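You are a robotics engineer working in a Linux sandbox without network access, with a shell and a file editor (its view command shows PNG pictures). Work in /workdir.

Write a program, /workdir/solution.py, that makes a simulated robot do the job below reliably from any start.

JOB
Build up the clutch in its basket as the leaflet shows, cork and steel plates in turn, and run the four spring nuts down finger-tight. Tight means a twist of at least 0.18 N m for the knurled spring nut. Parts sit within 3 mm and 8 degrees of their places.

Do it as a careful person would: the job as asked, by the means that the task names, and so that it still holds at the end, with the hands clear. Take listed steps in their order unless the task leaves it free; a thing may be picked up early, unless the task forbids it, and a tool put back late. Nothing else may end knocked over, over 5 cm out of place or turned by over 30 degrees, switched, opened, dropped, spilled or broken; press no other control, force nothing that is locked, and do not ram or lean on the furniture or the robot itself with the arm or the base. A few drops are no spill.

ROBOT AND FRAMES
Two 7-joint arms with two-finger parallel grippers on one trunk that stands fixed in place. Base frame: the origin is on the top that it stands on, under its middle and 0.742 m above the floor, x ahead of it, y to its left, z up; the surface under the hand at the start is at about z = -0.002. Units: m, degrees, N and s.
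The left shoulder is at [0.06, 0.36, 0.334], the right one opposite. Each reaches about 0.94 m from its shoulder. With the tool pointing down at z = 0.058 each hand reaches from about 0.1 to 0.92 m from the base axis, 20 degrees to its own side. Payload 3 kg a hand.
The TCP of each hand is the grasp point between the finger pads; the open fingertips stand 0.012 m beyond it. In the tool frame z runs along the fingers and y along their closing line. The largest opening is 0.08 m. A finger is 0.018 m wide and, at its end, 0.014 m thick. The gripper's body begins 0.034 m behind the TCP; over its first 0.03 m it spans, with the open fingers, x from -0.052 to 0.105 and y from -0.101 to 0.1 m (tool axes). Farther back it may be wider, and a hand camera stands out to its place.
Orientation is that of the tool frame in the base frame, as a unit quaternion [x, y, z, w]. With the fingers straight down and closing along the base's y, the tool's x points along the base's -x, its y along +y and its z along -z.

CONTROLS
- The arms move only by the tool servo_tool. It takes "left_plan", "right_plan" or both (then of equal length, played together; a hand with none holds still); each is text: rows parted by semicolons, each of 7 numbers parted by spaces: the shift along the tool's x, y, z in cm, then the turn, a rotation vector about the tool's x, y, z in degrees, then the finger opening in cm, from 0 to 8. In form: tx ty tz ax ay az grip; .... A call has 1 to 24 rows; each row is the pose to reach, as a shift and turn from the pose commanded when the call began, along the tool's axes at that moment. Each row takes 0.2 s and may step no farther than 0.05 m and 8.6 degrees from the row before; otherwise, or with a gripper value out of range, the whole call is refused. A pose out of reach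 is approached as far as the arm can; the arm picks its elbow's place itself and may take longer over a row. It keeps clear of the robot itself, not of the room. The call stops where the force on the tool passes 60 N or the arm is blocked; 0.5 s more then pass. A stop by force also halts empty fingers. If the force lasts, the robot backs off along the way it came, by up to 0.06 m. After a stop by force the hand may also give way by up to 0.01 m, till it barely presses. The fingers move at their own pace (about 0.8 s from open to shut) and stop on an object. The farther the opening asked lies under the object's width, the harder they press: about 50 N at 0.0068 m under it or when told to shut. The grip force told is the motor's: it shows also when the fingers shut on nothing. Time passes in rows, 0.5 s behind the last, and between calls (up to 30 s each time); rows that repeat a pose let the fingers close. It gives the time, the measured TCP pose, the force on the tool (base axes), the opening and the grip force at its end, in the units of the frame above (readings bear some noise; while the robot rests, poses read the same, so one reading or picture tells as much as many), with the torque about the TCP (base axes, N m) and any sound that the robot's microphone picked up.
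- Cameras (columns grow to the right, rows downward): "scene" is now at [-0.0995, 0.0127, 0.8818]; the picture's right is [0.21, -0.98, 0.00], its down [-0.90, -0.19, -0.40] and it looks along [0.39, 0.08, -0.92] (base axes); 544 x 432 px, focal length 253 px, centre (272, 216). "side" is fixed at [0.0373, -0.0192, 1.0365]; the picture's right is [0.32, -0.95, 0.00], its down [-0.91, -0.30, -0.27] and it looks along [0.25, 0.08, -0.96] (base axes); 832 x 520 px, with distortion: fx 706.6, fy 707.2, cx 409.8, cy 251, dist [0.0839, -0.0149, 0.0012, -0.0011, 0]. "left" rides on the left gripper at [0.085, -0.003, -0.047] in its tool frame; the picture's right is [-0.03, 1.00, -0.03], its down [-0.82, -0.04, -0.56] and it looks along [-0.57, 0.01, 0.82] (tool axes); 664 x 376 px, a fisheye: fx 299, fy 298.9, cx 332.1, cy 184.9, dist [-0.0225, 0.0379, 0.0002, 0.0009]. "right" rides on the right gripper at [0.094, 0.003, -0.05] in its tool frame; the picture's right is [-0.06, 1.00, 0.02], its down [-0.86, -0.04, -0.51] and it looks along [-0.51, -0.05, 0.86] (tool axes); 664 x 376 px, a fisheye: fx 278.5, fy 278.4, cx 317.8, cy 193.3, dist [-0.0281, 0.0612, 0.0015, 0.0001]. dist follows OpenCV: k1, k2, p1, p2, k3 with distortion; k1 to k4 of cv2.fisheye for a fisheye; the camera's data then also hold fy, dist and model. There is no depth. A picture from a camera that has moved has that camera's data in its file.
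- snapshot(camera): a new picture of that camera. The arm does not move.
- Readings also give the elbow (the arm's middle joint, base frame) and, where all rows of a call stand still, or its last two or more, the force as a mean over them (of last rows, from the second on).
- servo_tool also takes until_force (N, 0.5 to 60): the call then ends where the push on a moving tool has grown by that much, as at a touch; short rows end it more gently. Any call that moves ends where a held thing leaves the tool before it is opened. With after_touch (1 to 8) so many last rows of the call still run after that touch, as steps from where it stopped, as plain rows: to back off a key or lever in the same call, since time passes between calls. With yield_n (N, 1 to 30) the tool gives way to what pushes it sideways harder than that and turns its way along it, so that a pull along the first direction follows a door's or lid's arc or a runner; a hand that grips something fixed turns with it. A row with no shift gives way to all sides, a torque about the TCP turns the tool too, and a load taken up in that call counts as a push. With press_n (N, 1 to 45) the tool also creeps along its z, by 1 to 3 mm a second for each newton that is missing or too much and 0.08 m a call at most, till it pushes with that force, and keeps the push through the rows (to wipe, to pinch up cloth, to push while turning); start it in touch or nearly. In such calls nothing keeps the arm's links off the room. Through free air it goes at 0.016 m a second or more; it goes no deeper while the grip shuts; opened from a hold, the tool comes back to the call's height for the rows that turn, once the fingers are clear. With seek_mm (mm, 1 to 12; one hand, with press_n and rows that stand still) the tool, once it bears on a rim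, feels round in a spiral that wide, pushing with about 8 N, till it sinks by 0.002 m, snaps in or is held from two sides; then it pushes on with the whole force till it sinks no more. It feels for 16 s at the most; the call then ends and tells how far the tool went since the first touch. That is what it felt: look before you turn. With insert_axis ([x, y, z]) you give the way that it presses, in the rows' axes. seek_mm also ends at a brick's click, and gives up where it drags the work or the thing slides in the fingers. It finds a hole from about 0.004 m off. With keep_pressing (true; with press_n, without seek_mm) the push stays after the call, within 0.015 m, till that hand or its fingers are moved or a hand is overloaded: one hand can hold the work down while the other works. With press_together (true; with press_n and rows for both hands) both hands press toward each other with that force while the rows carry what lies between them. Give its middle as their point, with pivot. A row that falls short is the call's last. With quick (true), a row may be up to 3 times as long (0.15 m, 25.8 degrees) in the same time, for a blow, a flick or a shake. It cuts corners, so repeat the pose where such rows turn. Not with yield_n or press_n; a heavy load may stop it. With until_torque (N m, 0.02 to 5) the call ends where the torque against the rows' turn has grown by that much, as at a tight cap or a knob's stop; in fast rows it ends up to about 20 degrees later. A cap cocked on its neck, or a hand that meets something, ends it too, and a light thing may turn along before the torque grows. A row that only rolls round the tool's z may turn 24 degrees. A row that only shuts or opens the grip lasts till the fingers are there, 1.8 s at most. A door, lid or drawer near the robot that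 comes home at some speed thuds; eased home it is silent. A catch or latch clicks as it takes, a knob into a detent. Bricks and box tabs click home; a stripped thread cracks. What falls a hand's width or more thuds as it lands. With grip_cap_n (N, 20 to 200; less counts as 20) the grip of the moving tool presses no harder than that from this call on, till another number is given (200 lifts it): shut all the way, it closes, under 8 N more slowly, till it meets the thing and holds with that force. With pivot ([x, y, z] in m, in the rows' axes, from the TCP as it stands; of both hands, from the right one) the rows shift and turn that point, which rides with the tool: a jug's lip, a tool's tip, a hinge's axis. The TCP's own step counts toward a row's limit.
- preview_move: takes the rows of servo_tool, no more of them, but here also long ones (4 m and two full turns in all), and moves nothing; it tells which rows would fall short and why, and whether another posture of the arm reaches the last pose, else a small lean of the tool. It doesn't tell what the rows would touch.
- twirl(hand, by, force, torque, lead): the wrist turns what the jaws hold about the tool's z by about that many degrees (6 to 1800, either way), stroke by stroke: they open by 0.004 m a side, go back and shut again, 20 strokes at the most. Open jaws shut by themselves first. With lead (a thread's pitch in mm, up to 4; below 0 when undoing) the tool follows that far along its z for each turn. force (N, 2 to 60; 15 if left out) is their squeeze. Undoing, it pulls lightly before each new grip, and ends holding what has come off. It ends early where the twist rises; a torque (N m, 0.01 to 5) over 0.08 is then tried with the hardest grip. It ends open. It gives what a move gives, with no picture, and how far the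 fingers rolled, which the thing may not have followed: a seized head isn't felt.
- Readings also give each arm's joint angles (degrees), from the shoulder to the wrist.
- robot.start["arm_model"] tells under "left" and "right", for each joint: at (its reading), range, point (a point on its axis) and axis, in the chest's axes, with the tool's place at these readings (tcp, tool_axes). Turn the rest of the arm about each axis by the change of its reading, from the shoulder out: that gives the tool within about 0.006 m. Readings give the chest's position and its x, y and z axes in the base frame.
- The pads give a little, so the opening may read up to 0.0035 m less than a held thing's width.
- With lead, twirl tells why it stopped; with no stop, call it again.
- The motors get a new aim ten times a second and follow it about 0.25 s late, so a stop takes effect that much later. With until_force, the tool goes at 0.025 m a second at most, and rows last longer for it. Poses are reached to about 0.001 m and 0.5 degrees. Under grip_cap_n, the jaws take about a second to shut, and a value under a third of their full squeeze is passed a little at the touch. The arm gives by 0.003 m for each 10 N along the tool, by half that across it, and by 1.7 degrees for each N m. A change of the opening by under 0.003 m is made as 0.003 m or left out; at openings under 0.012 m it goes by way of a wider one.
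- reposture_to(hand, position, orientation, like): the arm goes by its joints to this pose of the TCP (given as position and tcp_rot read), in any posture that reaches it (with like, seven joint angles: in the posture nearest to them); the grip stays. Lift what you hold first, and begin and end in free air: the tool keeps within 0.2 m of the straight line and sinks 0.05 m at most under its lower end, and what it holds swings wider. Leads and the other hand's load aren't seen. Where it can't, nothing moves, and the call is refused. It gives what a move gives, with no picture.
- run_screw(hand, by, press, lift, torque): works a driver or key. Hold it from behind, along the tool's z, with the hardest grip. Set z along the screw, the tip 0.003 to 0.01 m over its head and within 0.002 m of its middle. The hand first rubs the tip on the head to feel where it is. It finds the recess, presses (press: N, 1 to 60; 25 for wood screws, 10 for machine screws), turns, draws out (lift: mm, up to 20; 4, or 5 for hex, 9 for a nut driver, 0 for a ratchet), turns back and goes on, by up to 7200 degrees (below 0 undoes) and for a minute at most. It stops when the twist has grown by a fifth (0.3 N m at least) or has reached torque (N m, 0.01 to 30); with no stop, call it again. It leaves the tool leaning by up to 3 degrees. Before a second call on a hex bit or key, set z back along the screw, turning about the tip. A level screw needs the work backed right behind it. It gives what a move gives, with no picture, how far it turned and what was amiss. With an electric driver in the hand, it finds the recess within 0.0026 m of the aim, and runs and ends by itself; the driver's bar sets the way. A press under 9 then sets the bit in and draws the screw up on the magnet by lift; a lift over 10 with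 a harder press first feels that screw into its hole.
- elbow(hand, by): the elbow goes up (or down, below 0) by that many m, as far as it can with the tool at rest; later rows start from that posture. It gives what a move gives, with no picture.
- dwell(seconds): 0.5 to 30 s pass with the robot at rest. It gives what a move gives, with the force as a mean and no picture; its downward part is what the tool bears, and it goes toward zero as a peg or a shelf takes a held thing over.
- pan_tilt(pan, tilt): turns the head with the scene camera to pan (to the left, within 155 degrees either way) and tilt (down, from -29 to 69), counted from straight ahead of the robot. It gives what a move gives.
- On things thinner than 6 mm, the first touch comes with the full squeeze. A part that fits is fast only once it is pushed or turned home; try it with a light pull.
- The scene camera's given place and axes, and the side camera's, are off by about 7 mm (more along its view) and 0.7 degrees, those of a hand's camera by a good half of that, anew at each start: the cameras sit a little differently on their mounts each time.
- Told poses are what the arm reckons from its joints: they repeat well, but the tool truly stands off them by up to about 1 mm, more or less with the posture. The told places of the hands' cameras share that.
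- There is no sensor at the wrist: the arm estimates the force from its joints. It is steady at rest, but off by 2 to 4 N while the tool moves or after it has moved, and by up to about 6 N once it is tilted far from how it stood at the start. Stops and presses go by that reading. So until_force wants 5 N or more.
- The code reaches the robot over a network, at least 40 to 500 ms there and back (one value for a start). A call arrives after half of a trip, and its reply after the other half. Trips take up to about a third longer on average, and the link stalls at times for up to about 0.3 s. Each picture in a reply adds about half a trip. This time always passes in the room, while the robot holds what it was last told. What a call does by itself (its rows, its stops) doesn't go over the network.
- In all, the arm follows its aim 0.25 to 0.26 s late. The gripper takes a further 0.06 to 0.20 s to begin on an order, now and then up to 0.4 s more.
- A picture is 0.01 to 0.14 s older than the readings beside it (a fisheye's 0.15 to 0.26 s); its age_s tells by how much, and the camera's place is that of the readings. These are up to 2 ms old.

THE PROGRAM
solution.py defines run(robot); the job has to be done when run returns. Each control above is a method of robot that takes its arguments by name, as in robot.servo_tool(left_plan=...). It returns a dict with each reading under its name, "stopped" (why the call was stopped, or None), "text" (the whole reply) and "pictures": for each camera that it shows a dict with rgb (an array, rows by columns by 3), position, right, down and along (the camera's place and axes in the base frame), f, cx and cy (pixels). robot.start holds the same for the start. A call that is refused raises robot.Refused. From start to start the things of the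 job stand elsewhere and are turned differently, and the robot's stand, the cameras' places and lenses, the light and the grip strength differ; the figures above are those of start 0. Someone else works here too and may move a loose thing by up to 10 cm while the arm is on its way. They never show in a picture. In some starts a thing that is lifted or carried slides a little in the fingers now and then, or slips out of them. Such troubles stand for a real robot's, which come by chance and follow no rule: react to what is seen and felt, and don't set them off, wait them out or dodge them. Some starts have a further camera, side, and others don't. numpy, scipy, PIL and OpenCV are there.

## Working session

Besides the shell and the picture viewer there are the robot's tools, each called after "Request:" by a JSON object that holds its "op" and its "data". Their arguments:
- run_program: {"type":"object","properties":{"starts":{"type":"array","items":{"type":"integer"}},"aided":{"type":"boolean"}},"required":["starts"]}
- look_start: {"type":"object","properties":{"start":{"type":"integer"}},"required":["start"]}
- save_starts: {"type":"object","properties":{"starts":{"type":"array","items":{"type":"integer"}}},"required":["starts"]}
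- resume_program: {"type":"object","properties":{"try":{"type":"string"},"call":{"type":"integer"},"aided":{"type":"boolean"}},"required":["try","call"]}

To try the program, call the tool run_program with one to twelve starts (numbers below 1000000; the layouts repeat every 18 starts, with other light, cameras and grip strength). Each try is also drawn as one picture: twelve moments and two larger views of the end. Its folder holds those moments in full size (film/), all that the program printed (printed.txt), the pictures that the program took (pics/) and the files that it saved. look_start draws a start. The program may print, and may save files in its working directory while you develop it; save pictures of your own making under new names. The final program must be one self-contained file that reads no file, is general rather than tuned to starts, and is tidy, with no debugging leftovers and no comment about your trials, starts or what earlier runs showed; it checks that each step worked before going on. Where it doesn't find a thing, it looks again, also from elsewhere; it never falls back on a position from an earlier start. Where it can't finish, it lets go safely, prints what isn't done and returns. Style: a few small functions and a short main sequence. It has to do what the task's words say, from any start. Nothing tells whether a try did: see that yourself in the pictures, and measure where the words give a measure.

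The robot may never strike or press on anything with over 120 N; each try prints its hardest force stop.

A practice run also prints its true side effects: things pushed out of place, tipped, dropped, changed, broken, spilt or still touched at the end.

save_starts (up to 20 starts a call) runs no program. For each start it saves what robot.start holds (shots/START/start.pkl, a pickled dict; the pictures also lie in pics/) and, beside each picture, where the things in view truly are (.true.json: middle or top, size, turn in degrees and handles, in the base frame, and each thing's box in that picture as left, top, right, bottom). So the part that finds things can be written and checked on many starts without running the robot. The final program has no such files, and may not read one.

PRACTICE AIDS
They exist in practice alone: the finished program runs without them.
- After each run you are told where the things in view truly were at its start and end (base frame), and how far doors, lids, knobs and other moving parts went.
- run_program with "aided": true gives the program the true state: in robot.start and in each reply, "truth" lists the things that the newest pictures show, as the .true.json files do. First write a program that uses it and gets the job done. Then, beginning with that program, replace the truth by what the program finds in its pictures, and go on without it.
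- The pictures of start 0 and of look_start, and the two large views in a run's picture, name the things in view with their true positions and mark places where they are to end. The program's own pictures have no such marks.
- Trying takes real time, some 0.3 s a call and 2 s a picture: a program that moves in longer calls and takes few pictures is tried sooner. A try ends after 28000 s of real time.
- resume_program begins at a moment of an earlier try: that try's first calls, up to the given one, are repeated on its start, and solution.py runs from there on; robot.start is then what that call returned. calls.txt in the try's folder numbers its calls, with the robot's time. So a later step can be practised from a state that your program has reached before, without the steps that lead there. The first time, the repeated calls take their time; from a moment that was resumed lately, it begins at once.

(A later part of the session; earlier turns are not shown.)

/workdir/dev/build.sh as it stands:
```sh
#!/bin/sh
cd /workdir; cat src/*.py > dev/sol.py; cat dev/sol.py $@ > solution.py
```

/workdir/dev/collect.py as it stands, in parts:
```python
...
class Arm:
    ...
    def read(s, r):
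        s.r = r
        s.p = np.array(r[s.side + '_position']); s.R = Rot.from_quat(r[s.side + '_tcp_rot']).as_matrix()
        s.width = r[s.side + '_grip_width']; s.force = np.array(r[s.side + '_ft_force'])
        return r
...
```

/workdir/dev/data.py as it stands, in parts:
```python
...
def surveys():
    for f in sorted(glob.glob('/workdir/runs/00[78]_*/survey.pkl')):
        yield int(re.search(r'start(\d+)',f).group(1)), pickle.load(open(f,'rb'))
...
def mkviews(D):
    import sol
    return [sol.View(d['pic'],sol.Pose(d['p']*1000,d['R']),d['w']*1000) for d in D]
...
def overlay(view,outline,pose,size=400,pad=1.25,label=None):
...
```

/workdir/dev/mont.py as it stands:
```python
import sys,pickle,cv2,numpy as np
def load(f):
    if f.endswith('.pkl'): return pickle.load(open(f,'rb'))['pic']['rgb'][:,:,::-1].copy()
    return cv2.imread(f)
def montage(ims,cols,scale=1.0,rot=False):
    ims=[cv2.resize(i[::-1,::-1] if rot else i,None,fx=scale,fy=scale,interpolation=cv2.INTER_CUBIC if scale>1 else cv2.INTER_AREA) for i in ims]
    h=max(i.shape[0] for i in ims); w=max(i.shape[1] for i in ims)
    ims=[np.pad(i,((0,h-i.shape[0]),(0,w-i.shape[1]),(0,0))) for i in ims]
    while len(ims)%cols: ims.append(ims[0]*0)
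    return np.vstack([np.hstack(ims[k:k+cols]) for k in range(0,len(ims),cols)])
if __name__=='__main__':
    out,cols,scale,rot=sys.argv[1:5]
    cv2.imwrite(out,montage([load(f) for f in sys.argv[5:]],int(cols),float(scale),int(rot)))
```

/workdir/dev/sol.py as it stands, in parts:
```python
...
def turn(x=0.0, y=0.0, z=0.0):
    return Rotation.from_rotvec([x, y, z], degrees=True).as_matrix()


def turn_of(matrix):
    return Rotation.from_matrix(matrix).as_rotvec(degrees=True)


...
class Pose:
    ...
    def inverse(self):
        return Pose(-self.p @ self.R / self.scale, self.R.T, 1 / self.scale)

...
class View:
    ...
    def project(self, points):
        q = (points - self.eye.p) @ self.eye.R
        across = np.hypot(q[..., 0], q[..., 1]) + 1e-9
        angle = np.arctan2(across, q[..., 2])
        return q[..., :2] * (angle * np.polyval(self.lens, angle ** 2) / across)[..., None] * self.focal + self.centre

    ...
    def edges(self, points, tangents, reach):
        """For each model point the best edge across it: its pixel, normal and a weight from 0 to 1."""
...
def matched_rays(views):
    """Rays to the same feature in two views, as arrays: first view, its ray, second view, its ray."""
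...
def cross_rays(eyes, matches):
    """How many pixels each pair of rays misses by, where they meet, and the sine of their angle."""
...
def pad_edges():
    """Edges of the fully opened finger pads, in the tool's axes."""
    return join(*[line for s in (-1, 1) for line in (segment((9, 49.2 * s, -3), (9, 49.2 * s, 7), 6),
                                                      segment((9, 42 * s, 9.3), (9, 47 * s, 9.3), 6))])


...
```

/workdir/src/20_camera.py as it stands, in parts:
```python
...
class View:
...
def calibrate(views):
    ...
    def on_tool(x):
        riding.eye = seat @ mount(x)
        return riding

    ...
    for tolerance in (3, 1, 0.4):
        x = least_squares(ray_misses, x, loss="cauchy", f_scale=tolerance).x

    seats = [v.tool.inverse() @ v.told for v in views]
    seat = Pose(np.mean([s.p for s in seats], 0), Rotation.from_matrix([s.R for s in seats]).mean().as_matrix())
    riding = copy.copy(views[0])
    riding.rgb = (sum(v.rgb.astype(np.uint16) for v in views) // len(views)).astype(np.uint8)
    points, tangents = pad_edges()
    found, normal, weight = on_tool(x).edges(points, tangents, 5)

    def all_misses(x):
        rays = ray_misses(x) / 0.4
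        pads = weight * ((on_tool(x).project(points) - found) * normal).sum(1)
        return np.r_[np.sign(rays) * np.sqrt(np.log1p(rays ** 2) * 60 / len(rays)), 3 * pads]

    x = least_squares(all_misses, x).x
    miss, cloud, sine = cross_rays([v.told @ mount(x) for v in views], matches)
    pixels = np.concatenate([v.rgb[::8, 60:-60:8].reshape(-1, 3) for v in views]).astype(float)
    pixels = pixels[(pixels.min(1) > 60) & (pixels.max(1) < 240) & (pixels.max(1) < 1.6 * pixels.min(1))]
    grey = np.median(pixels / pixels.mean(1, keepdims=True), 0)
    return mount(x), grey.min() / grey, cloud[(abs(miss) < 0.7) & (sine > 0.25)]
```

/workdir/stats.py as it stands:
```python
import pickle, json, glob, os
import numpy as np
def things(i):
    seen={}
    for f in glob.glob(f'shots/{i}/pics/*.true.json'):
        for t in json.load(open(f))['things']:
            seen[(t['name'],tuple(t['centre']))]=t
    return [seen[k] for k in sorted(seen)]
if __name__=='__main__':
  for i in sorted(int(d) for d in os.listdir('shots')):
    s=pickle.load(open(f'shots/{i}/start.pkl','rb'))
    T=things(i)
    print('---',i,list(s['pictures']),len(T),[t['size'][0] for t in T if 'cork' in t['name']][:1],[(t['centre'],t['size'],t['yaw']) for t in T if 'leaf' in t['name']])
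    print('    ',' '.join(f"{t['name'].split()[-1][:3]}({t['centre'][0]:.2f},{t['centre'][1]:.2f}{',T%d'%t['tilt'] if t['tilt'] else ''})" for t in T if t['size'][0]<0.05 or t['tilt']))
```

```bash
cd /workdir && cat src/30_models.py src/40_fit.py dev/data.py dev/collect.py dev/t_cal.py
```

```text
# ---------------------------------------------------------------- shapes of the parts
# An outline gives points on a part's visible edges and their tangents, for an eye in the part's
# own frame: z along its axis, zero at its underside. All of it grows with the kit's scale.

RING_OUT, RING_IN = 49.7, 38.0
TAB_OUT, TOOTH_IN = 55.5, 34.7
CORK_TOP, STEEL_TOP = 3.0, 2.0
PLATE_FACE, PLATE_RIM, BOSS_TOP, BOSS_RADIUS = 4.8, 5.5, 16.6, 13.2
WALL_IN, WALL_OUT, WALL_TOP = 51.8, 55.5, 44.0
HUB_FLOOR, HUB_TOP = 27.0, 40.0
POST_CIRCLE, POST_TOP, STUD_TOP = 27.7, 63.0, 76.0
SPRING_RADIUS, SPRING_TOP = 7.75, 20.0
NUT_RADIUS, NUT_TOP = 8.4, 11.0
HEAD_RADIUS, STEM_RADIUS, STEM_TOP, BUTTON_TOP = 9.3, 3.85, 10.5, 20.0


def join(*outlines):
    return tuple(np.concatenate(column) for column in zip(*outlines))


def segment(a, b, count):
    return np.linspace(a, b, count), np.tile(unit(np.subtract(b, a)), (count, 1))


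def arc(radius, z, angles, centre=(0, 0, 0)):
    angles = np.ravel(angles).astype(float)
    return radius * toward(angles) + z * UP + centre, toward(angles + 90)


def circle(radius, z, count, centre=(0, 0, 0)):
    return arc(radius, z, (np.arange(count) + 0.5) * 360 / count, centre)


def repeated(count, *outlines):
    points, tangents = join(*outlines)
    return join(*[(points @ R.T, tangents @ R.T) for R in (turn(z=k * 360 / count) for k in range(count))])


def rim(radius, low, high, angles, eye, inner=False):
    """Where a round wall meets what lies behind it: its foot where the wall shows, else its top."""
    points, tangents = arc(radius, high, angles)
    points[(toward(np.ravel(angles)) @ eye > radius) != inner, 2] = low
    return points, tangents


def flanks(radius, low, high, count, eye, centre=(0, 0, 0)):
    sight = eye - centre
    half = np.degrees(np.arccos(min(radius / np.hypot(*sight[:2]), 1)))
    feet = radius * toward(azimuth(sight) + np.array([-half, half])) + centre
    return join(*[segment(foot + low * UP, foot + high * UP, count) for foot in feet])


def spokes(period, offsets):
    return np.add.outer(np.arange(0, 360, period), offsets)


CORK_MARKS = repeated(8, segment((TAB_OUT, -3.5, 2.3), (TAB_OUT, 3.5, 2.3), 3),
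                      *[segment((51.7, y, 2.3), (53.8, y, 2.3), 2) for y in (-5.6, 5.6)])
STEEL_MARKS = repeated(12, segment((TOOTH_IN, -1.6, STEEL_TOP), (TOOTH_IN, 1.6, STEEL_TOP), 2),
                       arc(RING_IN, STEEL_TOP, [12, 18]),
                       *[segment((36.3, y, 1.5), (37, y, 1.5), 1) for y in (-3.6, 3.6)])
PLATE_MARKS = repeated(4, circle(5.15, PLATE_FACE, 12, (POST_CIRCLE, 0, 0)))
BASKET_MARKS = repeated(8, arc(WALL_IN, WALL_TOP, np.arange(12.5, 35, 5)), arc(WALL_OUT, WALL_TOP, np.arange(12.5, 35, 5)),
                        *[segment((52.3, y, WALL_TOP), (53.7, y, WALL_TOP), 2) for y in (-8.2, 8.2)])


def cork_outline(eye):
    return join(CORK_MARKS, arc(RING_OUT, CORK_TOP, spokes(45, [10, 19, 26, 35])),
                rim(RING_IN, 0.7, 2.3, spokes(15, [7.5]), eye, inner=True))


def steel_outline(eye):
    return join(STEEL_MARKS, circle(RING_OUT, STEEL_TOP, 48))


def plate_outline(eye):
    return join(PLATE_MARKS, rim(RING_OUT, 0.5, PLATE_RIM - 0.5, spokes(10, [5]), eye), circle(4.5, BOSS_TOP, 12))


def basket_outline(eye):
    posts = [flanks(4.5, HUB_TOP + 3, POST_TOP - 3, 5, eye, POST_CIRCLE * toward(a)) for a in range(0, 360, 90)]
    return join(BASKET_MARKS, repeated(6, segment((-3, 9.3, HUB_TOP), (3, 9.3, HUB_TOP), 3)), *posts)


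# ---------------------------------------------------------------- measuring

def nudged(pose, step):
    return Pose(pose.p + step[:3], turn(*step[3:6]) @ pose.R, pose.scale * (1 + step[6]))


def fit(views, outline, pose, shift=(5, 5, 5), lean=0.0, spin=10.0, grow=0.0, reaches=(5, 3, 2, 2)):
    """Moves a pose until the outline lies on the views' edges, about as far as the bounds allow.

    Gives the pose and the share of the outline that was found.
    """
    bounds = np.array([*shift, lean, lean, spin, grow]) + 1e-6
    probes = np.diag([0.1] * 6 + [0.001])
    moved, support = np.zeros(7), 0.0
    for reach in reaches:
        rows, seen = [], 0
        for view in views:
            points, tangents = outline(pose.inverse()(view.eye.p))
            pixels = view.project(pose(points))
            found, normal, weight = view.edges(pose(points), tangents @ pose.R.T, reach)
            slopes = [((view.project(nudged(pose, d)(points)) - pixels) * normal).sum(1) / d.sum() for d in probes]
            rows.append(np.column_stack([*slopes, ((found - pixels) * normal).sum(1), weight]))
            seen += max(view.sees(pixels).sum(), 0.3 * len(points))
        rows = np.concatenate(rows)
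        slopes, miss, weight = rows[:, :7], rows[:, 7], rows[:, 8]
        step = np.zeros(7)
        for tolerance in np.geomspace(reach, 0.5, 6):
            trust = weight / (1 + ((miss - slopes @ step) / tolerance) ** 2)
            step = np.linalg.solve(slopes.T * trust @ slopes + np.diag(bounds ** -2),
                                   slopes.T @ (trust * miss) - moved / bounds ** 2)
        pose, moved = nudged(pose, step), moved + step
        support = (weight * np.exp(-(miss - slopes @ step) ** 2)).sum() / seen
    return pose, support


class Chart:
    """A level grid on which views are laid out as seen from above."""

    def __init__(self, low, high, pitch):
        self.low, self.pitch = np.array(low[:2], float), pitch
        self.xy = np.stack(np.meshgrid(*[np.arange(a, b, pitch, dtype=float) for a, b in zip(low[:2], high[:2])],
                                       indexing="ij"), -1)

    def picture(self, view, z):
        """The view's colours on the grid at that height, and where they are of use."""
        pixels = view.project(np.dstack([self.xy, np.full(self.xy.shape[:2], z)]))
        return view.colours(pixels), view.sees(pixels) & (apart(self.xy, view.eye.p) < 1.7 * (view.eye.p[2] - z))

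    def cells(self, points):
        index = np.round((np.asarray(points)[..., :2] - self.low) / self.pitch).astype(int)
        return tuple(np.moveaxis(np.clip(index, 0, np.array(self.xy.shape[:2]) - 1), -1, 0))

    def grain(self, views, z):
        """Edge directions that the views agree on at that height, as doubled angles."""
        total, count = 0, 0.5
        for view in views:
            colours, good = self.picture(view, z)
            tones = cv2.GaussianBlur(colours @ LUMA_CHROMA.T, (0, 0), 0.7)
            slope = ((np.gradient(tones, axis=0) + 1j * np.gradient(tones, axis=1)) ** 2).sum(-1)
            total, count = total + good * slope / (abs(slope) + 60), count + good
        return total / count

    def peaks(self, score, spacing, least):
        tops = (score == ndimage.maximum_filter(score, int(2 * spacing / self.pitch))) & (score > least)
        return sorted(zip(score[tops], self.xy[tops]), key=lambda top: -top[0])

    def circles(self, grain, radii):
        """How well circles of these radii about each cell follow the grain."""
        span = np.arange(-int(64 / self.pitch), int(64 / self.pitch) + 1) * self.pitch
        around = np.add.outer(span, 1j * span)
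        band = sum(np.exp(-((abs(around) - r) / self.pitch) ** 2) for r in radii)
        kernel = band * np.exp(2j * np.angle(around)) / band.sum()
        return sum(cv2.filter2D(part(grain).astype(np.float32), -1, part(kernel)) for part in (np.real, np.imag))

    def best_turn(self, grain, marks, centre, period, scales):
        """The pose about centre at which the marks follow the grain best, and how well."""
        points, tangents = (v[:, 0] + 1j * v[:, 1] for v in marks)
        shifts = np.add.outer([-1, 0, 1], [-1j, 0, 1j]).ravel() * self.pitch
        angle, scale, shift = (a.reshape(-1, 1) for a in np.meshgrid(np.arange(0, period, 1.5), scales, shifts))
        spin = np.exp(1j * np.radians(angle))
        placed = complex(*centre[:2]) + shift + scale * spin * points
        score = -(grain[self.cells(np.dstack([placed.real, placed.imag]))] / (spin * tangents) ** 2).real.mean(1)
        k = np.argmax(score)
        return Pose(centre + [shift[k, 0].real, shift[k, 0].imag, 0], turn(z=angle[k, 0]), scale[k, 0]), score[k]


def facing(views, point, most=5):
    """The nearest views that show the point."""
    showing = [v for v in views if v.sees(v.project(point[None]))[0]]
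    return sorted(showing or views, key=lambda v: np.linalg.norm(v.eye.p - point))[:most]


import glob,pickle,re,json,sys
import numpy as np
sys.path.insert(0,'/workdir')
from stats import things
def surveys():
    for f in sorted(glob.glob('/workdir/runs/00[78]_*/survey.pkl')):
        yield int(re.search(r'start(\d+)',f).group(1)), pickle.load(open(f,'rb'))
import cv2
from mont import montage
np.set_printoptions(precision=2,suppress=True,linewidth=170)
def mkviews(D):
    import sol
    return [sol.View(d['pic'],sol.Pose(d['p']*1000,d['R']),d['w']*1000) for d in D]
def calibrated(only=None):
    import sol
    C=pickle.load(open('/workdir/dev/cal.pkl','rb'))
    for n,S in surveys():
        if only and n not in only: continue
        yield n,{s:[v.correct(sol.Pose(*C[n,s][0]),C[n,s][1]) for v in mkviews(D)] for s,D in S.items()},np.concatenate([C[n,s][2] for s in S])
def overlay(view,outline,pose,size=400,pad=1.25,label=None):
    P,T=outline(pose.inverse()(view.eye.p)); uv=view.project(pose(P))
    c=(uv.max(0)+uv.min(0))/2; h=np.ptp(uv,axis=0).max()*pad/2+3; k=size/2/h
    M=np.array([[-k,0,size/2+k*c[0]],[0,-k,size/2+k*c[1]]])
    im=cv2.warpAffine(view.rgb,M,(size,size),flags=cv2.INTER_CUBIC)[:,:,::-1].copy()
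    for p,ok in zip(uv@M[:,:2].T+M[:,2],view.sees(uv)): cv2.circle(im,tuple(int(x) for x in np.round(p*8)),9,(0,255,0) if ok else (255,0,255),-1,cv2.LINE_AA,3)
    if label: cv2.putText(im,label,(3,13),0,.42,(0,0,0),3); cv2.putText(im,label,(3,13),0,.42,(0,255,255),1)
    return im
import pickle
import numpy as np, cv2
from scipy.spatial.transform import Rotation as Rot
UP=np.array([0,0,1.])
def down(yaw=0.0, pitch=0.0):
    return Rot.from_euler('ZY', [yaw,180 + pitch], degrees=True).as_matrix()
def heading(R): return np.degrees(np.arctan2(-R[0,1],R[1,1]))
class Arm:
    def __init__(s, robot, side):
        s.robot, s.side = robot, side; s.sign=1 if side=='left' else -1
        s.shoulder=np.array([.06,.36*s.sign]); s.read(robot.start); s.grip = 0.08; s.pics=[]
    def read(s, r):
        s.r = r
        s.p = np.array(r[s.side + '_position']); s.R = Rot.from_quat(r[s.side + '_tcp_rot']).as_matrix()
        s.width = r[s.side + '_grip_width']; s.force = np.array(r[s.side + '_ft_force'])
        return r
    def play(s, poses, **kw):
        p0,R0=s.p,s.R
        for k in range(0,len(poses),24):
            rows=[[*(R0.T@(p-p0)*100),*Rot.from_matrix(R0.T@R).as_rotvec(degrees=True),s.grip*100] for p,R in poses[k:k+24]]
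            r=s.read(s.robot.servo_tool(**{s.side + '_plan': '; '.join(' '.join('%.4f' % v for v in r) for r in rows)}, **kw))
            p0,R0=poses[k:k+24][-1]
            if r['stopped']: break
    def wrist(s,p,R):
        d=p[:2]-s.shoulder; mid=np.degrees(np.arctan2(d[1],d[0]))-45*s.sign
        return mid+(heading(R)-mid+180)%360-180
    def go(s,p,R,wig=1.0):
        p=np.array(p); a,b=s.wrist(s.p,s.R),s.wrist(p,R)
        la,lb=[Rot.from_matrix(down(h).T@M).as_rotvec() for h,M in ((a,s.R),(b,R))]
        n=int(np.ceil(max(np.linalg.norm(p-s.p)/.028,np.hypot(b-a,np.degrees(np.linalg.norm(lb-la)))/7,1)))
        poses=[]
        for t in np.arange(1,n+1)/n:
            q=s.p+t*(p-s.p); d=q[:2]-s.shoulder; q[:2]=s.shoulder+d*max(1,.31/np.linalg.norm(d))
            poses.append((q,down(a+t*(b-a))@Rot.from_rotvec(la+t*(lb-la)).as_matrix()))
        poses+=[(p,R@Rot.from_euler('z',wig,degrees=True).as_matrix()),(p,R)]
        s.play(poses)
        print(s.side,wig,np.round((s.p-p)*1000,1),np.round(Rot.from_matrix(s.R@R.T).as_rotvec(degrees=True),2),s.r[s.side+'_joint angles'],s.r['stopped'],file=open("log.txt","a"))
    def snap(s):
        r=s.robot.snapshot(camera=s.side)
        s.pics.append(dict(pic=r['pictures'][s.side],p=s.p,R=s.R,w=s.width))
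def run(robot):
    arms=[Arm(robot,'left'),Arm(robot,'right')]
    for A in arms:
        A.go([*A.p[:2],.4],A.R); A.go([.27,.62*A.sign,.38],down(45*A.sign))
    wigs=iter([.5,.6,.8,1,1.2,1.5,2,3,-1]*10)
    for A in arms:
        g=A.sign
        for x,y,z,yaw,pitch in [(.38,.32,.25,0,22),(.34,.20,.22,70,10),(.30,.08,.25,0,15),(.33,.03,.2,-150,5),(.30,.0,.22,-90,0),(.28,-.2,.22,-90,10),(.33,.03,.16,0,-15),(.28,.05,.15,-45,5),(.28,.05,.15,45,5)]:
            A.go([x,y*g,z],down(yaw*g,pitch),next(wigs)); A.snap()
        A.go([.3,.05*g,.25],down(0))
        if g>0: A.go([.27,.62*g,.38],down(45*g))
    pickle.dump({A.side:A.pics for A in arms},open('survey.pkl','wb'))
from data import *
import sol,time
old=pickle.load(open('/tmp/cal.pkl','rb')); C={}; D=[]
for n,S in surveys():
    for s in S:
        V=mkviews(S[s]); t=time.time(); m,g,cloud=sol.calibrate(V); C[n,s]=((m.p,m.R),g,cloud)
        x=old[n,s][0]; seat=V[0].tool.inverse()@V[0].told
        a=seat@m; b=seat@sol.Pose(x[:3]*1000,sol.turn(*np.degrees(x[3:])))
        d=a@b.inverse(); D.append(np.r_[d.p,sol.turn_of(d.R)])
D=np.array(D); print(D.mean(0),D.std(0),abs(D).max(0),time.time()-t,g,len(cloud))
pickle.dump(C,open('/workdir/dev/cal.pkl','wb'))
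```

View /workdir/start0/pics/000_side.png

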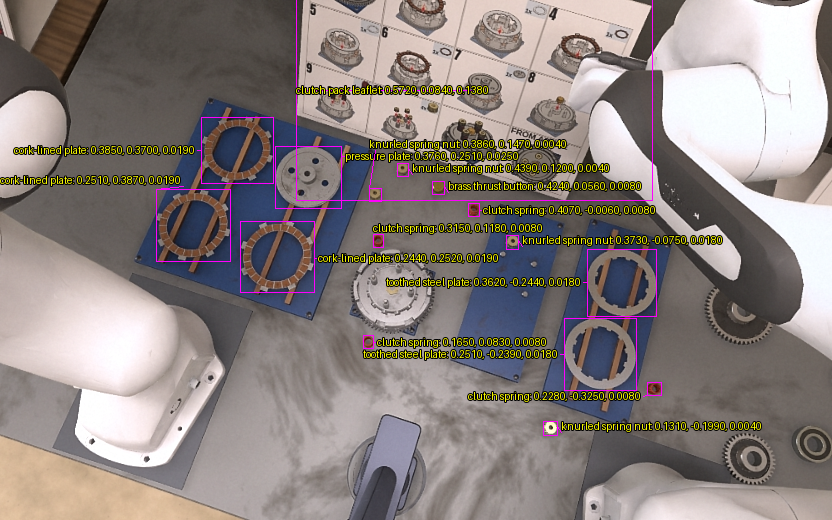

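```bash
cd /workdir && cat stats.py | head -40; cd dev; cat > t_cal2.py <<'E'
from data import *
import sol,time
old=pickle.load(open('/tmp/cal.pkl','rb')); C=pickle.load(open('cal.pkl','rb'))
for n,S in surveys():
    for s in S:
        V=mkviews(S[s]); m=sol.Pose(*C[n,s][0])
        x=old[n,s][0]; seat=V[0].tool.inverse()@V[0].told
        a=seat@m; b=seat@sol.Pose(x[:3]*1000,sol.turn(*np.degrees(x[3:])))
        d=a@b.inverse(); print(n,s,np.r_[d.p,sol.turn_of(d.R)],m.p,sol.turn_of(m.R))
E
python t_cal2.py; python -c "
from data import *
for t in things(0): print(t)"
```

```text
import pickle, json, glob, os
import numpy as np
def things(i):
    seen={}
    for f in glob.glob(f'shots/{i}/pics/*.true.json'):
        for t in json.load(open(f))['things']:
            seen[(t['name'],tuple(t['centre']))]=t
    return [seen[k] for k in sorted(seen)]
if __name__=='__main__':
  for i in sorted(int(d) for d in os.listdir('shots')):
    s=pickle.load(open(f'shots/{i}/start.pkl','rb'))
    T=things(i)
    print('---',i,list(s['pictures']),len(T),[t['size'][0] for t in T if 'cork' in t['name']][:1],[(t['centre'],t['size'],t['yaw']) for t in T if 'leaf' in t['name']])
    print('    ',' '.join(f"{t['name'].split()[-1][:3]}({t['centre'][0]:.2f},{t['centre'][1]:.2f}{',T%d'%t['tilt'] if t['tilt'] else ''})" for t in T if t['size'][0]<0.05 or t['tilt']))
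0 left [ 0.03 -0.42 -0.92 -0.06  0.02 -0.08] [-5.83  3.72  0.16] [ 0.12 -0.25  0.26]
0 right [ 0.16 -0.51  0.22 -0.06 -0.03  0.06] [ 0.73  0.8  -4.1 ] [-0.25  0.11 -0.07]
2 left [-0.13  0.32 -0.14  0.06  0.04 -0.18] [0.12 4.02 0.26] [-0.3   0.03 -0.39]
2 right [-0.13 -0.41  0.12 -0.07  0.02  0.14] [-0.9   6.13 -0.63] [ 0.1  -0.35 -0.1 ]
4 left [-0.12 -0.27  0.06 -0.02  0.03 -0.14] [ 3.63  1.76 -4.25] [ 0.02 -0.02 -0.14]
4 right [-0.11 -0.78  0.97 -0.1  -0.02  0.07] [ 3.91  1.11 -3.82] [-0.18  0.05  0.14]
19 left [ 0.18 -0.03 -0.7  -0.01 -0.02 -0.08] [-0.31  6.04  6.32] [-0.01  0.26 -0.29]
19 right [-0.12 -0.32 -0.68 -0.04  0.05  0.1 ] [-1.4   0.65 -3.91] [-0.41 -0.2  -0.04]
21 left [-0.03 -0.34 -0.76 -0.03  0.03 -0.12] [-0.84  3.3  -0.61] [0.31 0.22 0.22]
21 right [-0.41 -0.43  0.41 -0.06  0.07  0.05] [-0.95 -4.61  6.78] [-0.05  0.    0.02]
23 left [-0.1   0.05  0.24  0.01  0.02 -0.04] [-0.81  5.49 -0.13] [0.14 0.03 0.26]
23 right [ 0.19 -0.37 -0.05 -0.04 -0.03  0.05] [-0.97 -2.86  5.87] [-0.61 -0.31  0.25]
24 left [-0.16 -0.19  1.68 -0.01 -0.01 -0.1 ] [-1.32  2.64 -0.27] [ 0.    0.01 -0.26]
24 right [-0.09 -0.11 -1.1  -0.01  0.04 -0.11] [0.94 2.07 1.46] [-0.26 -0.45 -0.08]
26 left [-0.08 -0.69  1.26 -0.07 -0.01 -0.06] [ 2.36  1.38 -8.05] [-0.3   0.11 -0.14]
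26 right [ 0.28 -1.    0.74 -0.11 -0.04 -0.33] [0.11 2.85 8.33] [-0.32  0.16 -0.3 ]
28 left [ 0.31 -0.13 -0.62 -0.02 -0.05 -0.11] [ 1.28  0.15 -3.39] [-0.21  0.1  -0.09]
28 right [ 0.19 -0.2   0.16 -0.02 -0.02  0.08] [ 3.49 -0.65  1.64] [-0.37  0.41  0.1 ]
29 left [ 0.57 -0.14  0.2  -0.02 -0.12 -0.19] [-2.92  4.2  -0.15] [-0.21 -0.29 -0.03]
29 right [ 0.01 -0.21  1.03 -0.03 -0.02  0.13] [ 0.28  1.79 -4.57] [-0.39  0.07 -0.37]
30 left [-0.08 -0.36  0.41 -0.03  0.01 -0.12] [  2.61   1.24 -10.99] [-0.11  0.06  0.23]
30 right [ 0.07 -1.17  0.16 -0.14  0.    0.09] [-1.52  2.99  1.23] [ 0.26 -0.17 -0.16]
32 left [ 0.47 -0.19  1.23 -0.04 -0.1  -0.09] [ 2.09  4.58 -3.22] [-0.48 -0.26  0.38]
32 right [ 0.28 -0.38  0.79 -0.04 -0.06  0.06] [ 3.26 -0.06 -2.81] [ 0.01  0.07 -0.22]
33 left [-0.04 -0.47 -0.39 -0.06  0.01 -0.02] [-1.94  3.05  0.73] [-0.31 -0.08 -0.21]
33 right [ 0.11 -0.59  0.37 -0.07 -0.03  0.05] [-0.6   2.88  6.01] [-0.34  0.13  0.37]
35 left [ 0.25 -0.14 -1.45 -0.02 -0.01 -0.19] [-0.19  3.2   5.7 ] [-0.    0.52  0.25]
35 right [-0.24 -1.02  0.14 -0.1   0.03 -0.05] [-2.74  2.04  6.21] [-0.03  0.18 -0.11]
37 left [ 0.06 -0.23 -0.6  -0.03  0.   -0.09] [0.39 0.08 0.39] [-0.27  0.19  0.24]
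37 right [-2.61  0.65  3.02  0.17  0.27 -0.87] [0.88 1.76 6.69] [ 0.29  0.24 -1.38]
```

```bash
cd /workdir && sed -i "s#glob.glob(f'shots/#glob.glob(f'/workdir/shots/#" stats.py; cd dev; cat > t_cal3.py <<'E'
from data import *
import sol,time,copy
old=pickle.load(open('/tmp/cal.pkl','rb')); C=pickle.load(open('cal.pkl','rb'))
ims=[]
for n,S in surveys():
    for s in S:
        if (n,s) not in ((37,'right'),(26,'right'),(0,'left')): continue
        V=mkviews(S[s]); m=sol.Pose(*C[n,s][0])
        x=old[n,s][0]; seat=V[0].tool.inverse()@V[0].told
        r=copy.copy(V[0]); r.rgb=(sum(v.rgb.astype(np.uint16) for v in V) // len(V)).astype(np.uint8)
        for e in (seat@sol.Pose(x[:3]*1000,sol.turn(*np.degrees(x[3:]))),seat@m):
            r.eye=e
            P,T=sol.pad_edges()
            for h in (slice(0,12),slice(12,24)):
                ims.append(overlay(r,lambda eye:(P[h],T[h]),sol.Pose(np.zeros(3)),size=260,pad=2.2,label=f'{n}{s}'))
cv2.imwrite('/workdir/v/a.png',montage(ims,4))
E
cat mont.py; python t_cal3.py;  python -c "
from data import *
for t in things(0): print(t)" | cut -c1-250 | head -8
```

```text
import sys,pickle,cv2,numpy as np
def load(f):
    if f.endswith('.pkl'): return pickle.load(open(f,'rb'))['pic']['rgb'][:,:,::-1].copy()
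    return cv2.imread(f)
def montage(ims,cols,scale=1.0,rot=False):
    ims=[cv2.resize(i[::-1,::-1] if rot else i,None,fx=scale,fy=scale,interpolation=cv2.INTER_CUBIC if scale>1 else cv2.INTER_AREA) for i in ims]
    h=max(i.shape[0] for i in ims); w=max(i.shape[1] for i in ims)
    ims=[np.pad(i,((0,h-i.shape[0]),(0,w-i.shape[1]),(0,0))) for i in ims]
    while len(ims)%cols: ims.append(ims[0]*0)
    return np.vstack([np.hstack(ims[k:k+cols]) for k in range(0,len(ims),cols)])
if __name__=='__main__':
    out,cols,scale,rot=sys.argv[1:5]
    cv2.imwrite(out,montage([load(f) for f in sys.argv[5:]],int(cols),float(scale),int(rot)))
{'name': 'brass thrust button', 'centre': [0.424, 0.056, 0.008], 'size': [0.019, 0.019, 0.02], 'yaw': 25.0, 'tilt': 0, 'foot_top_z': [-0.002, 0.018], 'box': [132, -57, 157, -34]}
{'name': 'clutch pack leaflet', 'centre': [0.572, 0.084, 0.138], 'size': [0.445, 0.204, 0.281], 'yaw': -91.0, 'tilt': 0, 'foot_top_z': [-0.002, 0.279], 'box': [-18, -35, 389, 253]}
{'name': 'clutch spring', 'centre': [0.165, 0.083, 0.008], 'size': [0.016, 0.016, 0.02], 'yaw': 96.0, 'tilt': 0, 'foot_top_z': [-0.002, 0.018]}
{'name': 'clutch spring', 'centre': [0.228, -0.325, 0.008], 'size': [0.016, 0.016, 0.02], 'yaw': -78.0, 'tilt': 0, 'foot_top_z': [-0.002, 0.018]}
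{'name': 'clutch spring', 'centre': [0.315, 0.118, 0.008], 'size': [0.016, 0.016, 0.02], 'yaw': 43.0, 'tilt': 0, 'foot_top_z': [-0.002, 0.018], 'box': [167, -151, 199, -125]}
{'name': 'clutch spring', 'centre': [0.407, -0.006, 0.008], 'size': [0.016, 0.016, 0.02], 'yaw': 95.0, 'tilt': 0, 'foot_top_z': [-0.002, 0.018], 'box': [93, -56, 119, -31]}
{'name': 'cork-lined plate', 'centre': [0.244, 0.252, 0.019], 'size': [0.111, 0.111, 0.003], 'yaw': -91.0, 'tilt': 0, 'foot_top_z': [0.017, 0.02]}
{'name': 'cork-lined plate', 'centre': [0.251, 0.387, 0.019], 'size': [0.111, 0.111, 0.003], 'yaw': -85.0, 'tilt': 0, 'foot_top_z': [0.017, 0.02]}
```

View /workdir/v/a.png

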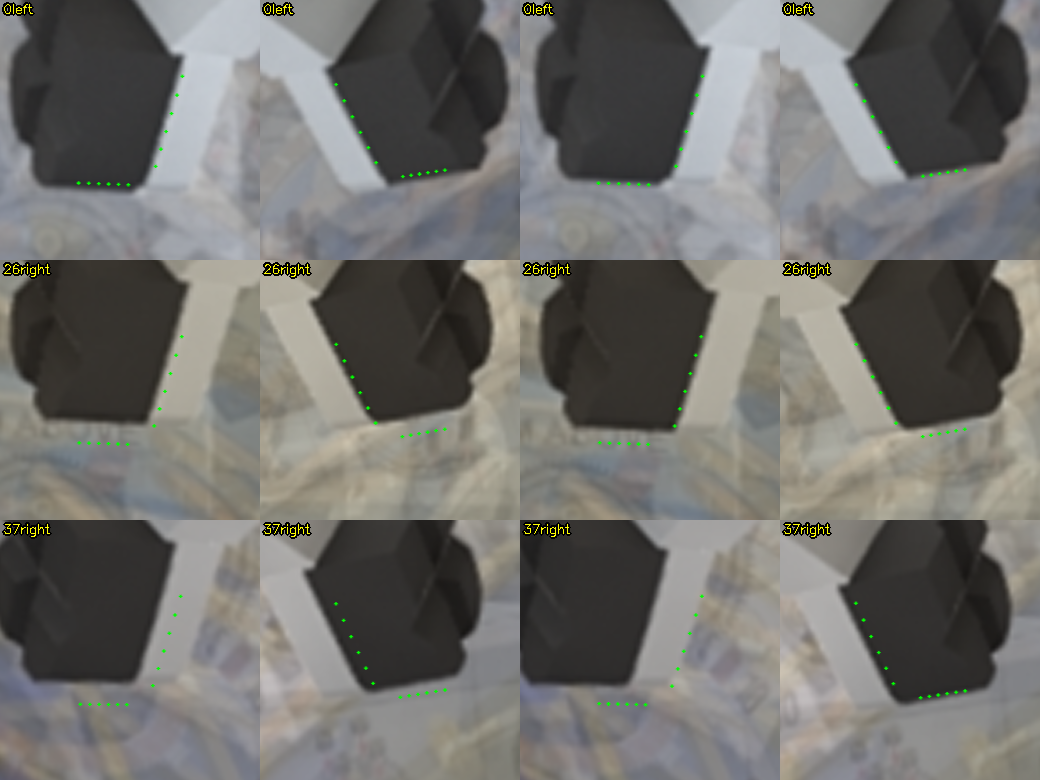

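```bash
cd /workdir/dev; cat > t_cal4.py <<'E'
from data import *
import sol,time,copy
from sol import *
out=[]
for n,S in surveys():
    for s in S:
        views=mkviews(S[s]); v0=views[0]; f0,c0=v0.focal.copy(),v0.centre.copy()
        i,a,j,b=matched_rays(views)
        rid=copy.copy(v0); rid.eye=Pose(np.zeros(3)); pa,pb=rid.project(a),rid.project(b)
        rid.rgb=(sum(v.rgb.astype(np.uint16) for v in views) // len(views)).astype(np.uint8)
        seats = [v.tool.inverse() @ v.told for v in views]
        seat = Pose(np.mean([q.p for q in seats], 0), Rotation.from_matrix([q.R for q in seats]).mean().as_matrix())
        mount=lambda x:Pose(x[:3],turn(*x[3:6]))
        def setk(x):
            rid.eye=seat@mount(x); rid.focal=f0*(1+(x[6]/100 if len(x)>6 else 0)); rid.centre=c0+(x[7:9] if len(x)>7 else 0); return rid
        def rm(x):
            setk(x); return cross_rays([v.told @ mount(x) for v in views], (i,rid.rays(pa),j,rid.rays(pb)))[0]
        x=np.zeros(6)
        for t in (3,1,.4): x=least_squares(rm,x,loss='cauchy',f_scale=t).x
        P,T=pad_edges()
        def allm(x):
            rays = rm(x) / 0.4
            pads = weight * ((setk(x).project(P) - found) * normal).sum(1)
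            return np.r_[np.sign(rays) * np.sqrt(np.log1p(rays ** 2) * 60 / len(rays)), 3 * pads]
        for reach in (14,5,3):
            found,normal,weight=setk(x).edges(P,T,reach); r=least_squares(allm,x); x=r.x
        r7=least_squares(allm,np.r_[x,0]); r9=least_squares(allm,np.r_[r7.x,0,0])
        print(n,s[0],'%.1f %.1f %.1f'%(r.cost,r7.cost,r9.cost),r.fun[-24:].reshape(4,6).mean(1)/3,'%.2f'%r7.x[6],r9.x[6:],r7.x[:3]-x[:3],r9.x[:3]-x[:3])
        out.append(dict(n=n,s=s,told=[(v.told.p,v.told.R) for v in views],m=(i,pa,j,pb),pads=(found,normal,weight)))
pickle.dump(out,open('/tmp/cal4.pkl','wb'))
E
python t_cal4.py
```

```text
0 l 138.5 138.4 138.0 [ 0.01  0.02 -0.    0.01] 0.12 [ 0.15 -1.28  0.65] [ 0.03  0.03 -0.15] [ 0.02  0.06 -0.16]
0 r 129.6 129.5 128.9 [ 0.01 -0.04  0.   -0.04] 0.11 [ 0.13 -1.41 -0.05] [-0.03  0.02 -0.15] [-0.13  0.03 -0.19]
2 l 140.6 140.6 140.2 [-0.    0.06 -0.    0.06] 0.07 [0.16 0.71 1.28] [ 0.02  0.01 -0.09] [ 0.01  0.1  -0.15]
2 r 146.5 146.4 146.2 [ 0.01 -0.08 -0.01 -0.08] 0.06 [ 0.04 -1.16 -0.42] [-0.01  0.02 -0.07] [-0.03  0.01 -0.08]
4 l 137.6 137.6 137.5 [0.01 0.05 0.   0.05] -0.01 [-0.01 -0.94  0.08] [-0.   -0.    0.01] [-0.02  0.01  0.01]
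4 r 136.9 136.9 136.4 [ 0.01 -0.03  0.01 -0.03] 0.05 [ 0.08 -2.19  0.48] [-0.01  0.02 -0.07] [-0.02  0.04 -0.12]
19 l 139.1 138.7 138.6 [ 0.01  0.04 -0.01  0.03] 0.22 [ 0.26 -0.52  0.52] [ 0.04  0.06 -0.28] [ 0.05  0.1  -0.31]
19 r 135.6 135.6 135.3 [ 0.   -0.04  0.   -0.05] -0.03 [ 0.   -1.14  0.4 ] [ 0.01 -0.01  0.04] [-0.03  0.02  0.02]
21 l 132.9 132.9 132.8 [ 0.02  0.05 -0.    0.05] 0.02 [ 0.02 -0.91  0.08] [ 0.    0.01 -0.03] [-0.01  0.   -0.03]
21 r 121.9 121.6 119.9 [ 0.   -0.02  0.01 -0.02] 0.29 [0.52 0.04 3.19] [-0.08  0.07 -0.38] [-0.08  0.33 -0.49]
23 l 145.5 145.5 145.4 [-0.    0.01 -0.    0.01] -0.03 [ 0.   -0.41  0.37] [-0.   -0.01  0.03] [-0.    0.02  0.01]
23 r 129.6 129.5 129.2 [ 0.01 -0.03 -0.01 -0.03] 0.09 [ 0.03 -1.39 -0.48] [-0.03  0.02 -0.12] [-0.05 -0.01 -0.07]
24 l 154.1 154.0 153.8 [-0.    0.01  0.    0.02] -0.09 [-0.21  0.03 -1.21] [-0.02 -0.03  0.11] [-0.01 -0.13  0.23]
24 r 146.6 146.5 146.2 [0.   0.02 0.   0.02] -0.10 [-0.06 -1.42  0.69] [ 0.01 -0.03  0.13] [-0.01  0.01  0.11]
26 l 146.1 146.1 145.6 [0.01 0.   0.   0.01] -0.11 [-0.17 -0.97 -1.37] [-0.04 -0.02  0.15] [-0.04 -0.09  0.19]
26 r 150.5 150.4 148.1 [ 0.01 -0.01  0.   -0.01] -0.12 [-0.33 -2.66 -2.5 ] [ 0.02 -0.02  0.14] [-0.06 -0.27  0.23]
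28 l 146.6 145.8 145.7 [ 0.02  0.05 -0.01  0.05] 0.34 [ 0.34 -0.8   0.2 ] [ 0.08  0.1  -0.48] [ 0.06  0.12 -0.48]
28 r 136.9 136.9 136.8 [ 0.01 -0.03 -0.01 -0.03] 0.09 [ 0.08 -0.76 -0.32] [-0.03  0.02 -0.13] [-0.06  0.   -0.13]
29 l 132.1 130.7 129.9 [ 0.03  0.08 -0.02  0.08] 0.49 [ 0.28 -0.88 -1.5 ] [ 0.08  0.11 -0.64] [ 0.04 -0.03 -0.45]
29 r 144.6 144.4 143.4 [-0.   -0.04  0.   -0.04] -0.17 [-0.44 -0.54 -2.52] [ 0.03 -0.04  0.21] [-0.01 -0.28  0.45]
30 l 141.4 141.4 141.0 [0.01 0.03 0.   0.03] -0.06 [-0.1  -1.2  -0.39] [-0.01 -0.02  0.08] [-0.05 -0.05  0.12]
30 r 145.0 144.9 143.6 [ 0.01 -0.04  0.   -0.03] 0.14 [ 0.2  -3.4   0.03] [-0.03  0.05 -0.19] [-0.12  0.1  -0.26]
32 l 137.5 137.3 136.4 [ 0.01  0.03 -0.    0.03] 0.17 [-0.05 -0.61 -2.66] [ 0.05  0.03 -0.21] [ 0.04 -0.19 -0.04]
32 r 140.8 140.8 140.4 [ 0.01 -0.01 -0.   -0.01] 0.11 [-0.01 -1.27 -1.12] [-0.02  0.03 -0.15] [-0.06 -0.06 -0.05]
33 l 134.7 134.7 134.3 [ 0.01 -0.    0.   -0.  ] 0.05 [ 0.01 -1.4  -0.1 ] [ 0.01  0.01 -0.06] [-0.02 -0.   -0.02]
33 r 136.9 136.8 136.3 [ 0.01 -0.02  0.01 -0.02] 0.11 [ 0.12 -1.36  0.07] [-0.03  0.03 -0.13] [-0.04  0.03 -0.14]
35 l 135.9 135.1 134.3 [ 0.02  0.07 -0.01  0.06] 0.32 [ 0.45 -1.18  1.38] [ 0.08  0.06 -0.4 ] [ 0.08  0.15 -0.49]
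35 r 134.2 134.2 133.2 [ 0.   -0.    0.01 -0.  ] -0.08 [-0.04 -2.85  0.47] [ 0.02 -0.02  0.1 ] [-0.06  0.03  0.05]
37 l 140.9 140.8 140.6 [ 0.01  0.04 -0.    0.03] 0.13 [ 0.13 -0.95  0.17] [ 0.03  0.03 -0.17] [ 0.01  0.04 -0.16]
37 r 155.4 155.3 154.4 [-0.01 -0.02  0.01 -0.02] -0.13 [ 0.29 -0.9   3.4 ] [ 0.02 -0.03  0.16] [-0.02  0.2  -0.22]
```

```bash
cd /workdir && python - <<'E'
s=open('src/20_camera.py').read()
s=s.replace("""    found, normal, weight = on_tool(x).edges(points, tangents, 5)

""","""
""")
s=s.replace("""    x = least_squares(all_misses, x).x
""","""    for reach in (14, 5, 3):
        found, normal, weight = on_tool(x).edges(points, tangents, reach)
        x = least_squares(all_misses, x).x
""")
open('src/20_camera.py','w').write(s)
E
dev/build.sh; cd dev; python t_cal.py; cat > t1.py <<'E'
from data import *
C=pickle.load(open('cal.pkl','rb'))
for n in sorted({k[0] for k in C}):
    T=things(n); tz=[t for t in T if 'leaf' in t['name']][0]['foot_top_z'][0]*1000
    c=np.r_[C[n,'left'][2],C[n,'right'][2]]; c=c[(c[:,0]<470)&(c[:,0]>100)&(abs(c[:,1])<450)]
    print(n,tz,[t['size'][0] for t in T if 'cork' in t['name']][:1],np.histogram(c[:,2]-tz,np.arange(-9,50,2))[0])
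import collections
print(collections.Counter([t['size'][0] for n in range(38) for t in things(n) if 'cork' in t['name']]))
print(collections.Counter([tuple(sum(k in t['name'] for t in things(n)) for k in ('cork','steel plate')) for n in range(38)]))
E
python t1.py
```

```text
[ 0.05 -0.4   0.09 -0.05 -0.    0.  ] [0.21 0.35 1.05 0.05 0.05 0.16] [0.56 1.34 2.97 0.23 0.13 0.69] 1.677114725112915 [0.91 0.92 1.  ] 718
0 -2.0 [0.111] [  2   1   2   2   3  11  11   6  14  31  26  38  22  75 194 150  41  31   9   0   5   1   5   5   6   2   4   0   0]
2 -7.0 [0.113] [  1   1   0   1   4   7   6   6  13  17  41  24  29  76 195 173  46  13   6   1   2   2   6   4  10   4   0   3   1]
4 -3.0 [0.112] [  0   0   1   2   6   5   2  10   9  18  11  24  33  75 190 216  53  11   4   5   0   1   6   5   2   0   1   1   1]
19 -2.0 [0.113] [  0   0   1   1   4   5   7  15   7  13  24  27  50  53 134 143  93  12   2   2   2   7   8   4   6   2   1   0   3]
21 -3.0 [0.12] [  0   1   0   5   9   5   8   8   6  14  25  33  49  64 147 179  75  16  11   5   4   4   5   8   2   5   7   4   3]
23 -3.0 [0.112] [  4   0   3   3  13  15  10   9   7  21  20  23  34  59 148 253 112  16   4   4   4   4  12   7   7   6   2   1   1]
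24 -7.0 [0.118] [  0   0   0   1   3   2   9   7   8   7  27  21  35  62 126 205  72  12   4   1   3   2   3   8   6   7   3   4   2]
26 -3.0 [0.118] [  0   1   1   2   2   9   9   3   6  15  18  15  48  50  95 113  49   7   1   3   2   0   5   2   1   6   5   2   4]
28 -9.0 [0.119] [  0   2   2  12  22  20  11   7   8  11  32  16  33  64 182 173  34   5   2   2   3   3   6   5   6  12   2   2   3]
29 -1.0 [0.111] [  1   0   2   3  10  13   4   6   5  19  18  28  35  91 160 149  36  18   6   1   1   2   2  10   2   4   5   0   1]
30 -2.0 [0.12] [  1   1   2   3   7   9   9   5   4   8  38  14  18  59 120 168  48   9   3   0   0   2   5   8   7   7   3   0   1]
32 -6.0 [0.119] [  4   0   1   7  11  18  16  15  28  27  30  17  26  61 139 164  48  18   5   1   0   2   4   2  12   6   4   3   2]
33 -5.0 [0.118] [  0   0   2   1   1  13   9   9  13   7  11  24  43  63 188 154  41  13   2   2   2   1   6   0   2   4   4   0   1]
35 -7.0 [0.116] [  0   0   1   3   7  11   9  12   8  11  18  10  34  43 144 191  67   9   2   1   2   3   6   5   2   7   1   1   0]
37 -2.0 [0.113] [  1   0   1   1   4   4   7   7   6  17  22  30  47  46 122 135  54  21   6   5   2   1   2   0   1   0   4   1   1]
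Counter({0.111: 21, 0.112: 18, 0.118: 18, 0.113: 15, 0.12: 12, 0.119: 12, 0.114: 6, 0.115: 6, 0.116: 6})
Counter({(3, 2): 38})
```

```bash
cd /workdir && grep -n "reach in" src/20_camera.py && ls -la dev src
```

```text
136:    for reach in (14, 5, 3):
dev:
total 20820
drwxr-xr-x 2 agent agent     4096 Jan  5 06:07 .
drwxr-xr-x 9 agent agent     4096 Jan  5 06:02 ..
-rw-r--r-- 1 agent agent 20239761 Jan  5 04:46 V0.pkl
-rw-r--r-- 1 agent agent     1894 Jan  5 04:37 base0.py
-rwxr-xr-x 1 agent agent       82 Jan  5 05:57 build.sh
-rw-r--r-- 1 agent agent   999398 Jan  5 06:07 cal.pkl
-rw-r--r-- 1 agent agent     4961 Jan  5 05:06 cam0.py
-rw-r--r-- 1 agent agent     2907 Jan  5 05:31 collect.py
-rw-r--r-- 1 agent agent     1428 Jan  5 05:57 data.py
-rw-r--r-- 1 agent agent      777 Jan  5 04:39 mont.py
-rw-r--r-- 1 agent agent    18360 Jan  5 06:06 sol.py
-rw-r--r-- 1 agent agent      633 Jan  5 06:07 t1.py
-rw-r--r-- 1 agent agent      550 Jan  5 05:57 t_cal.py
-rw-r--r-- 1 agent agent      419 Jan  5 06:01 t_cal2.py
-rw-r--r-- 1 agent agent      793 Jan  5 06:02 t_cal3.py
-rw-r--r-- 1 agent agent     1778 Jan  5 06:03 t_cal4.py

src:
total 32
drwxr-xr-x 2 agent agent 4096 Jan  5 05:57 .
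drwxr-xr-x 9 agent agent 4096 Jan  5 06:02 ..
-rw-r--r-- 1 agent agent 2344 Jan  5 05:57 10_head.py
-rw-r--r-- 1 agent agent 7584 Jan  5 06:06 20_camera.py
-rw-r--r-- 1 agent agent 3481 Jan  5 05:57 30_models.py
-rw-r--r-- 1 agent agent 4951 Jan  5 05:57 40_fit.py
```

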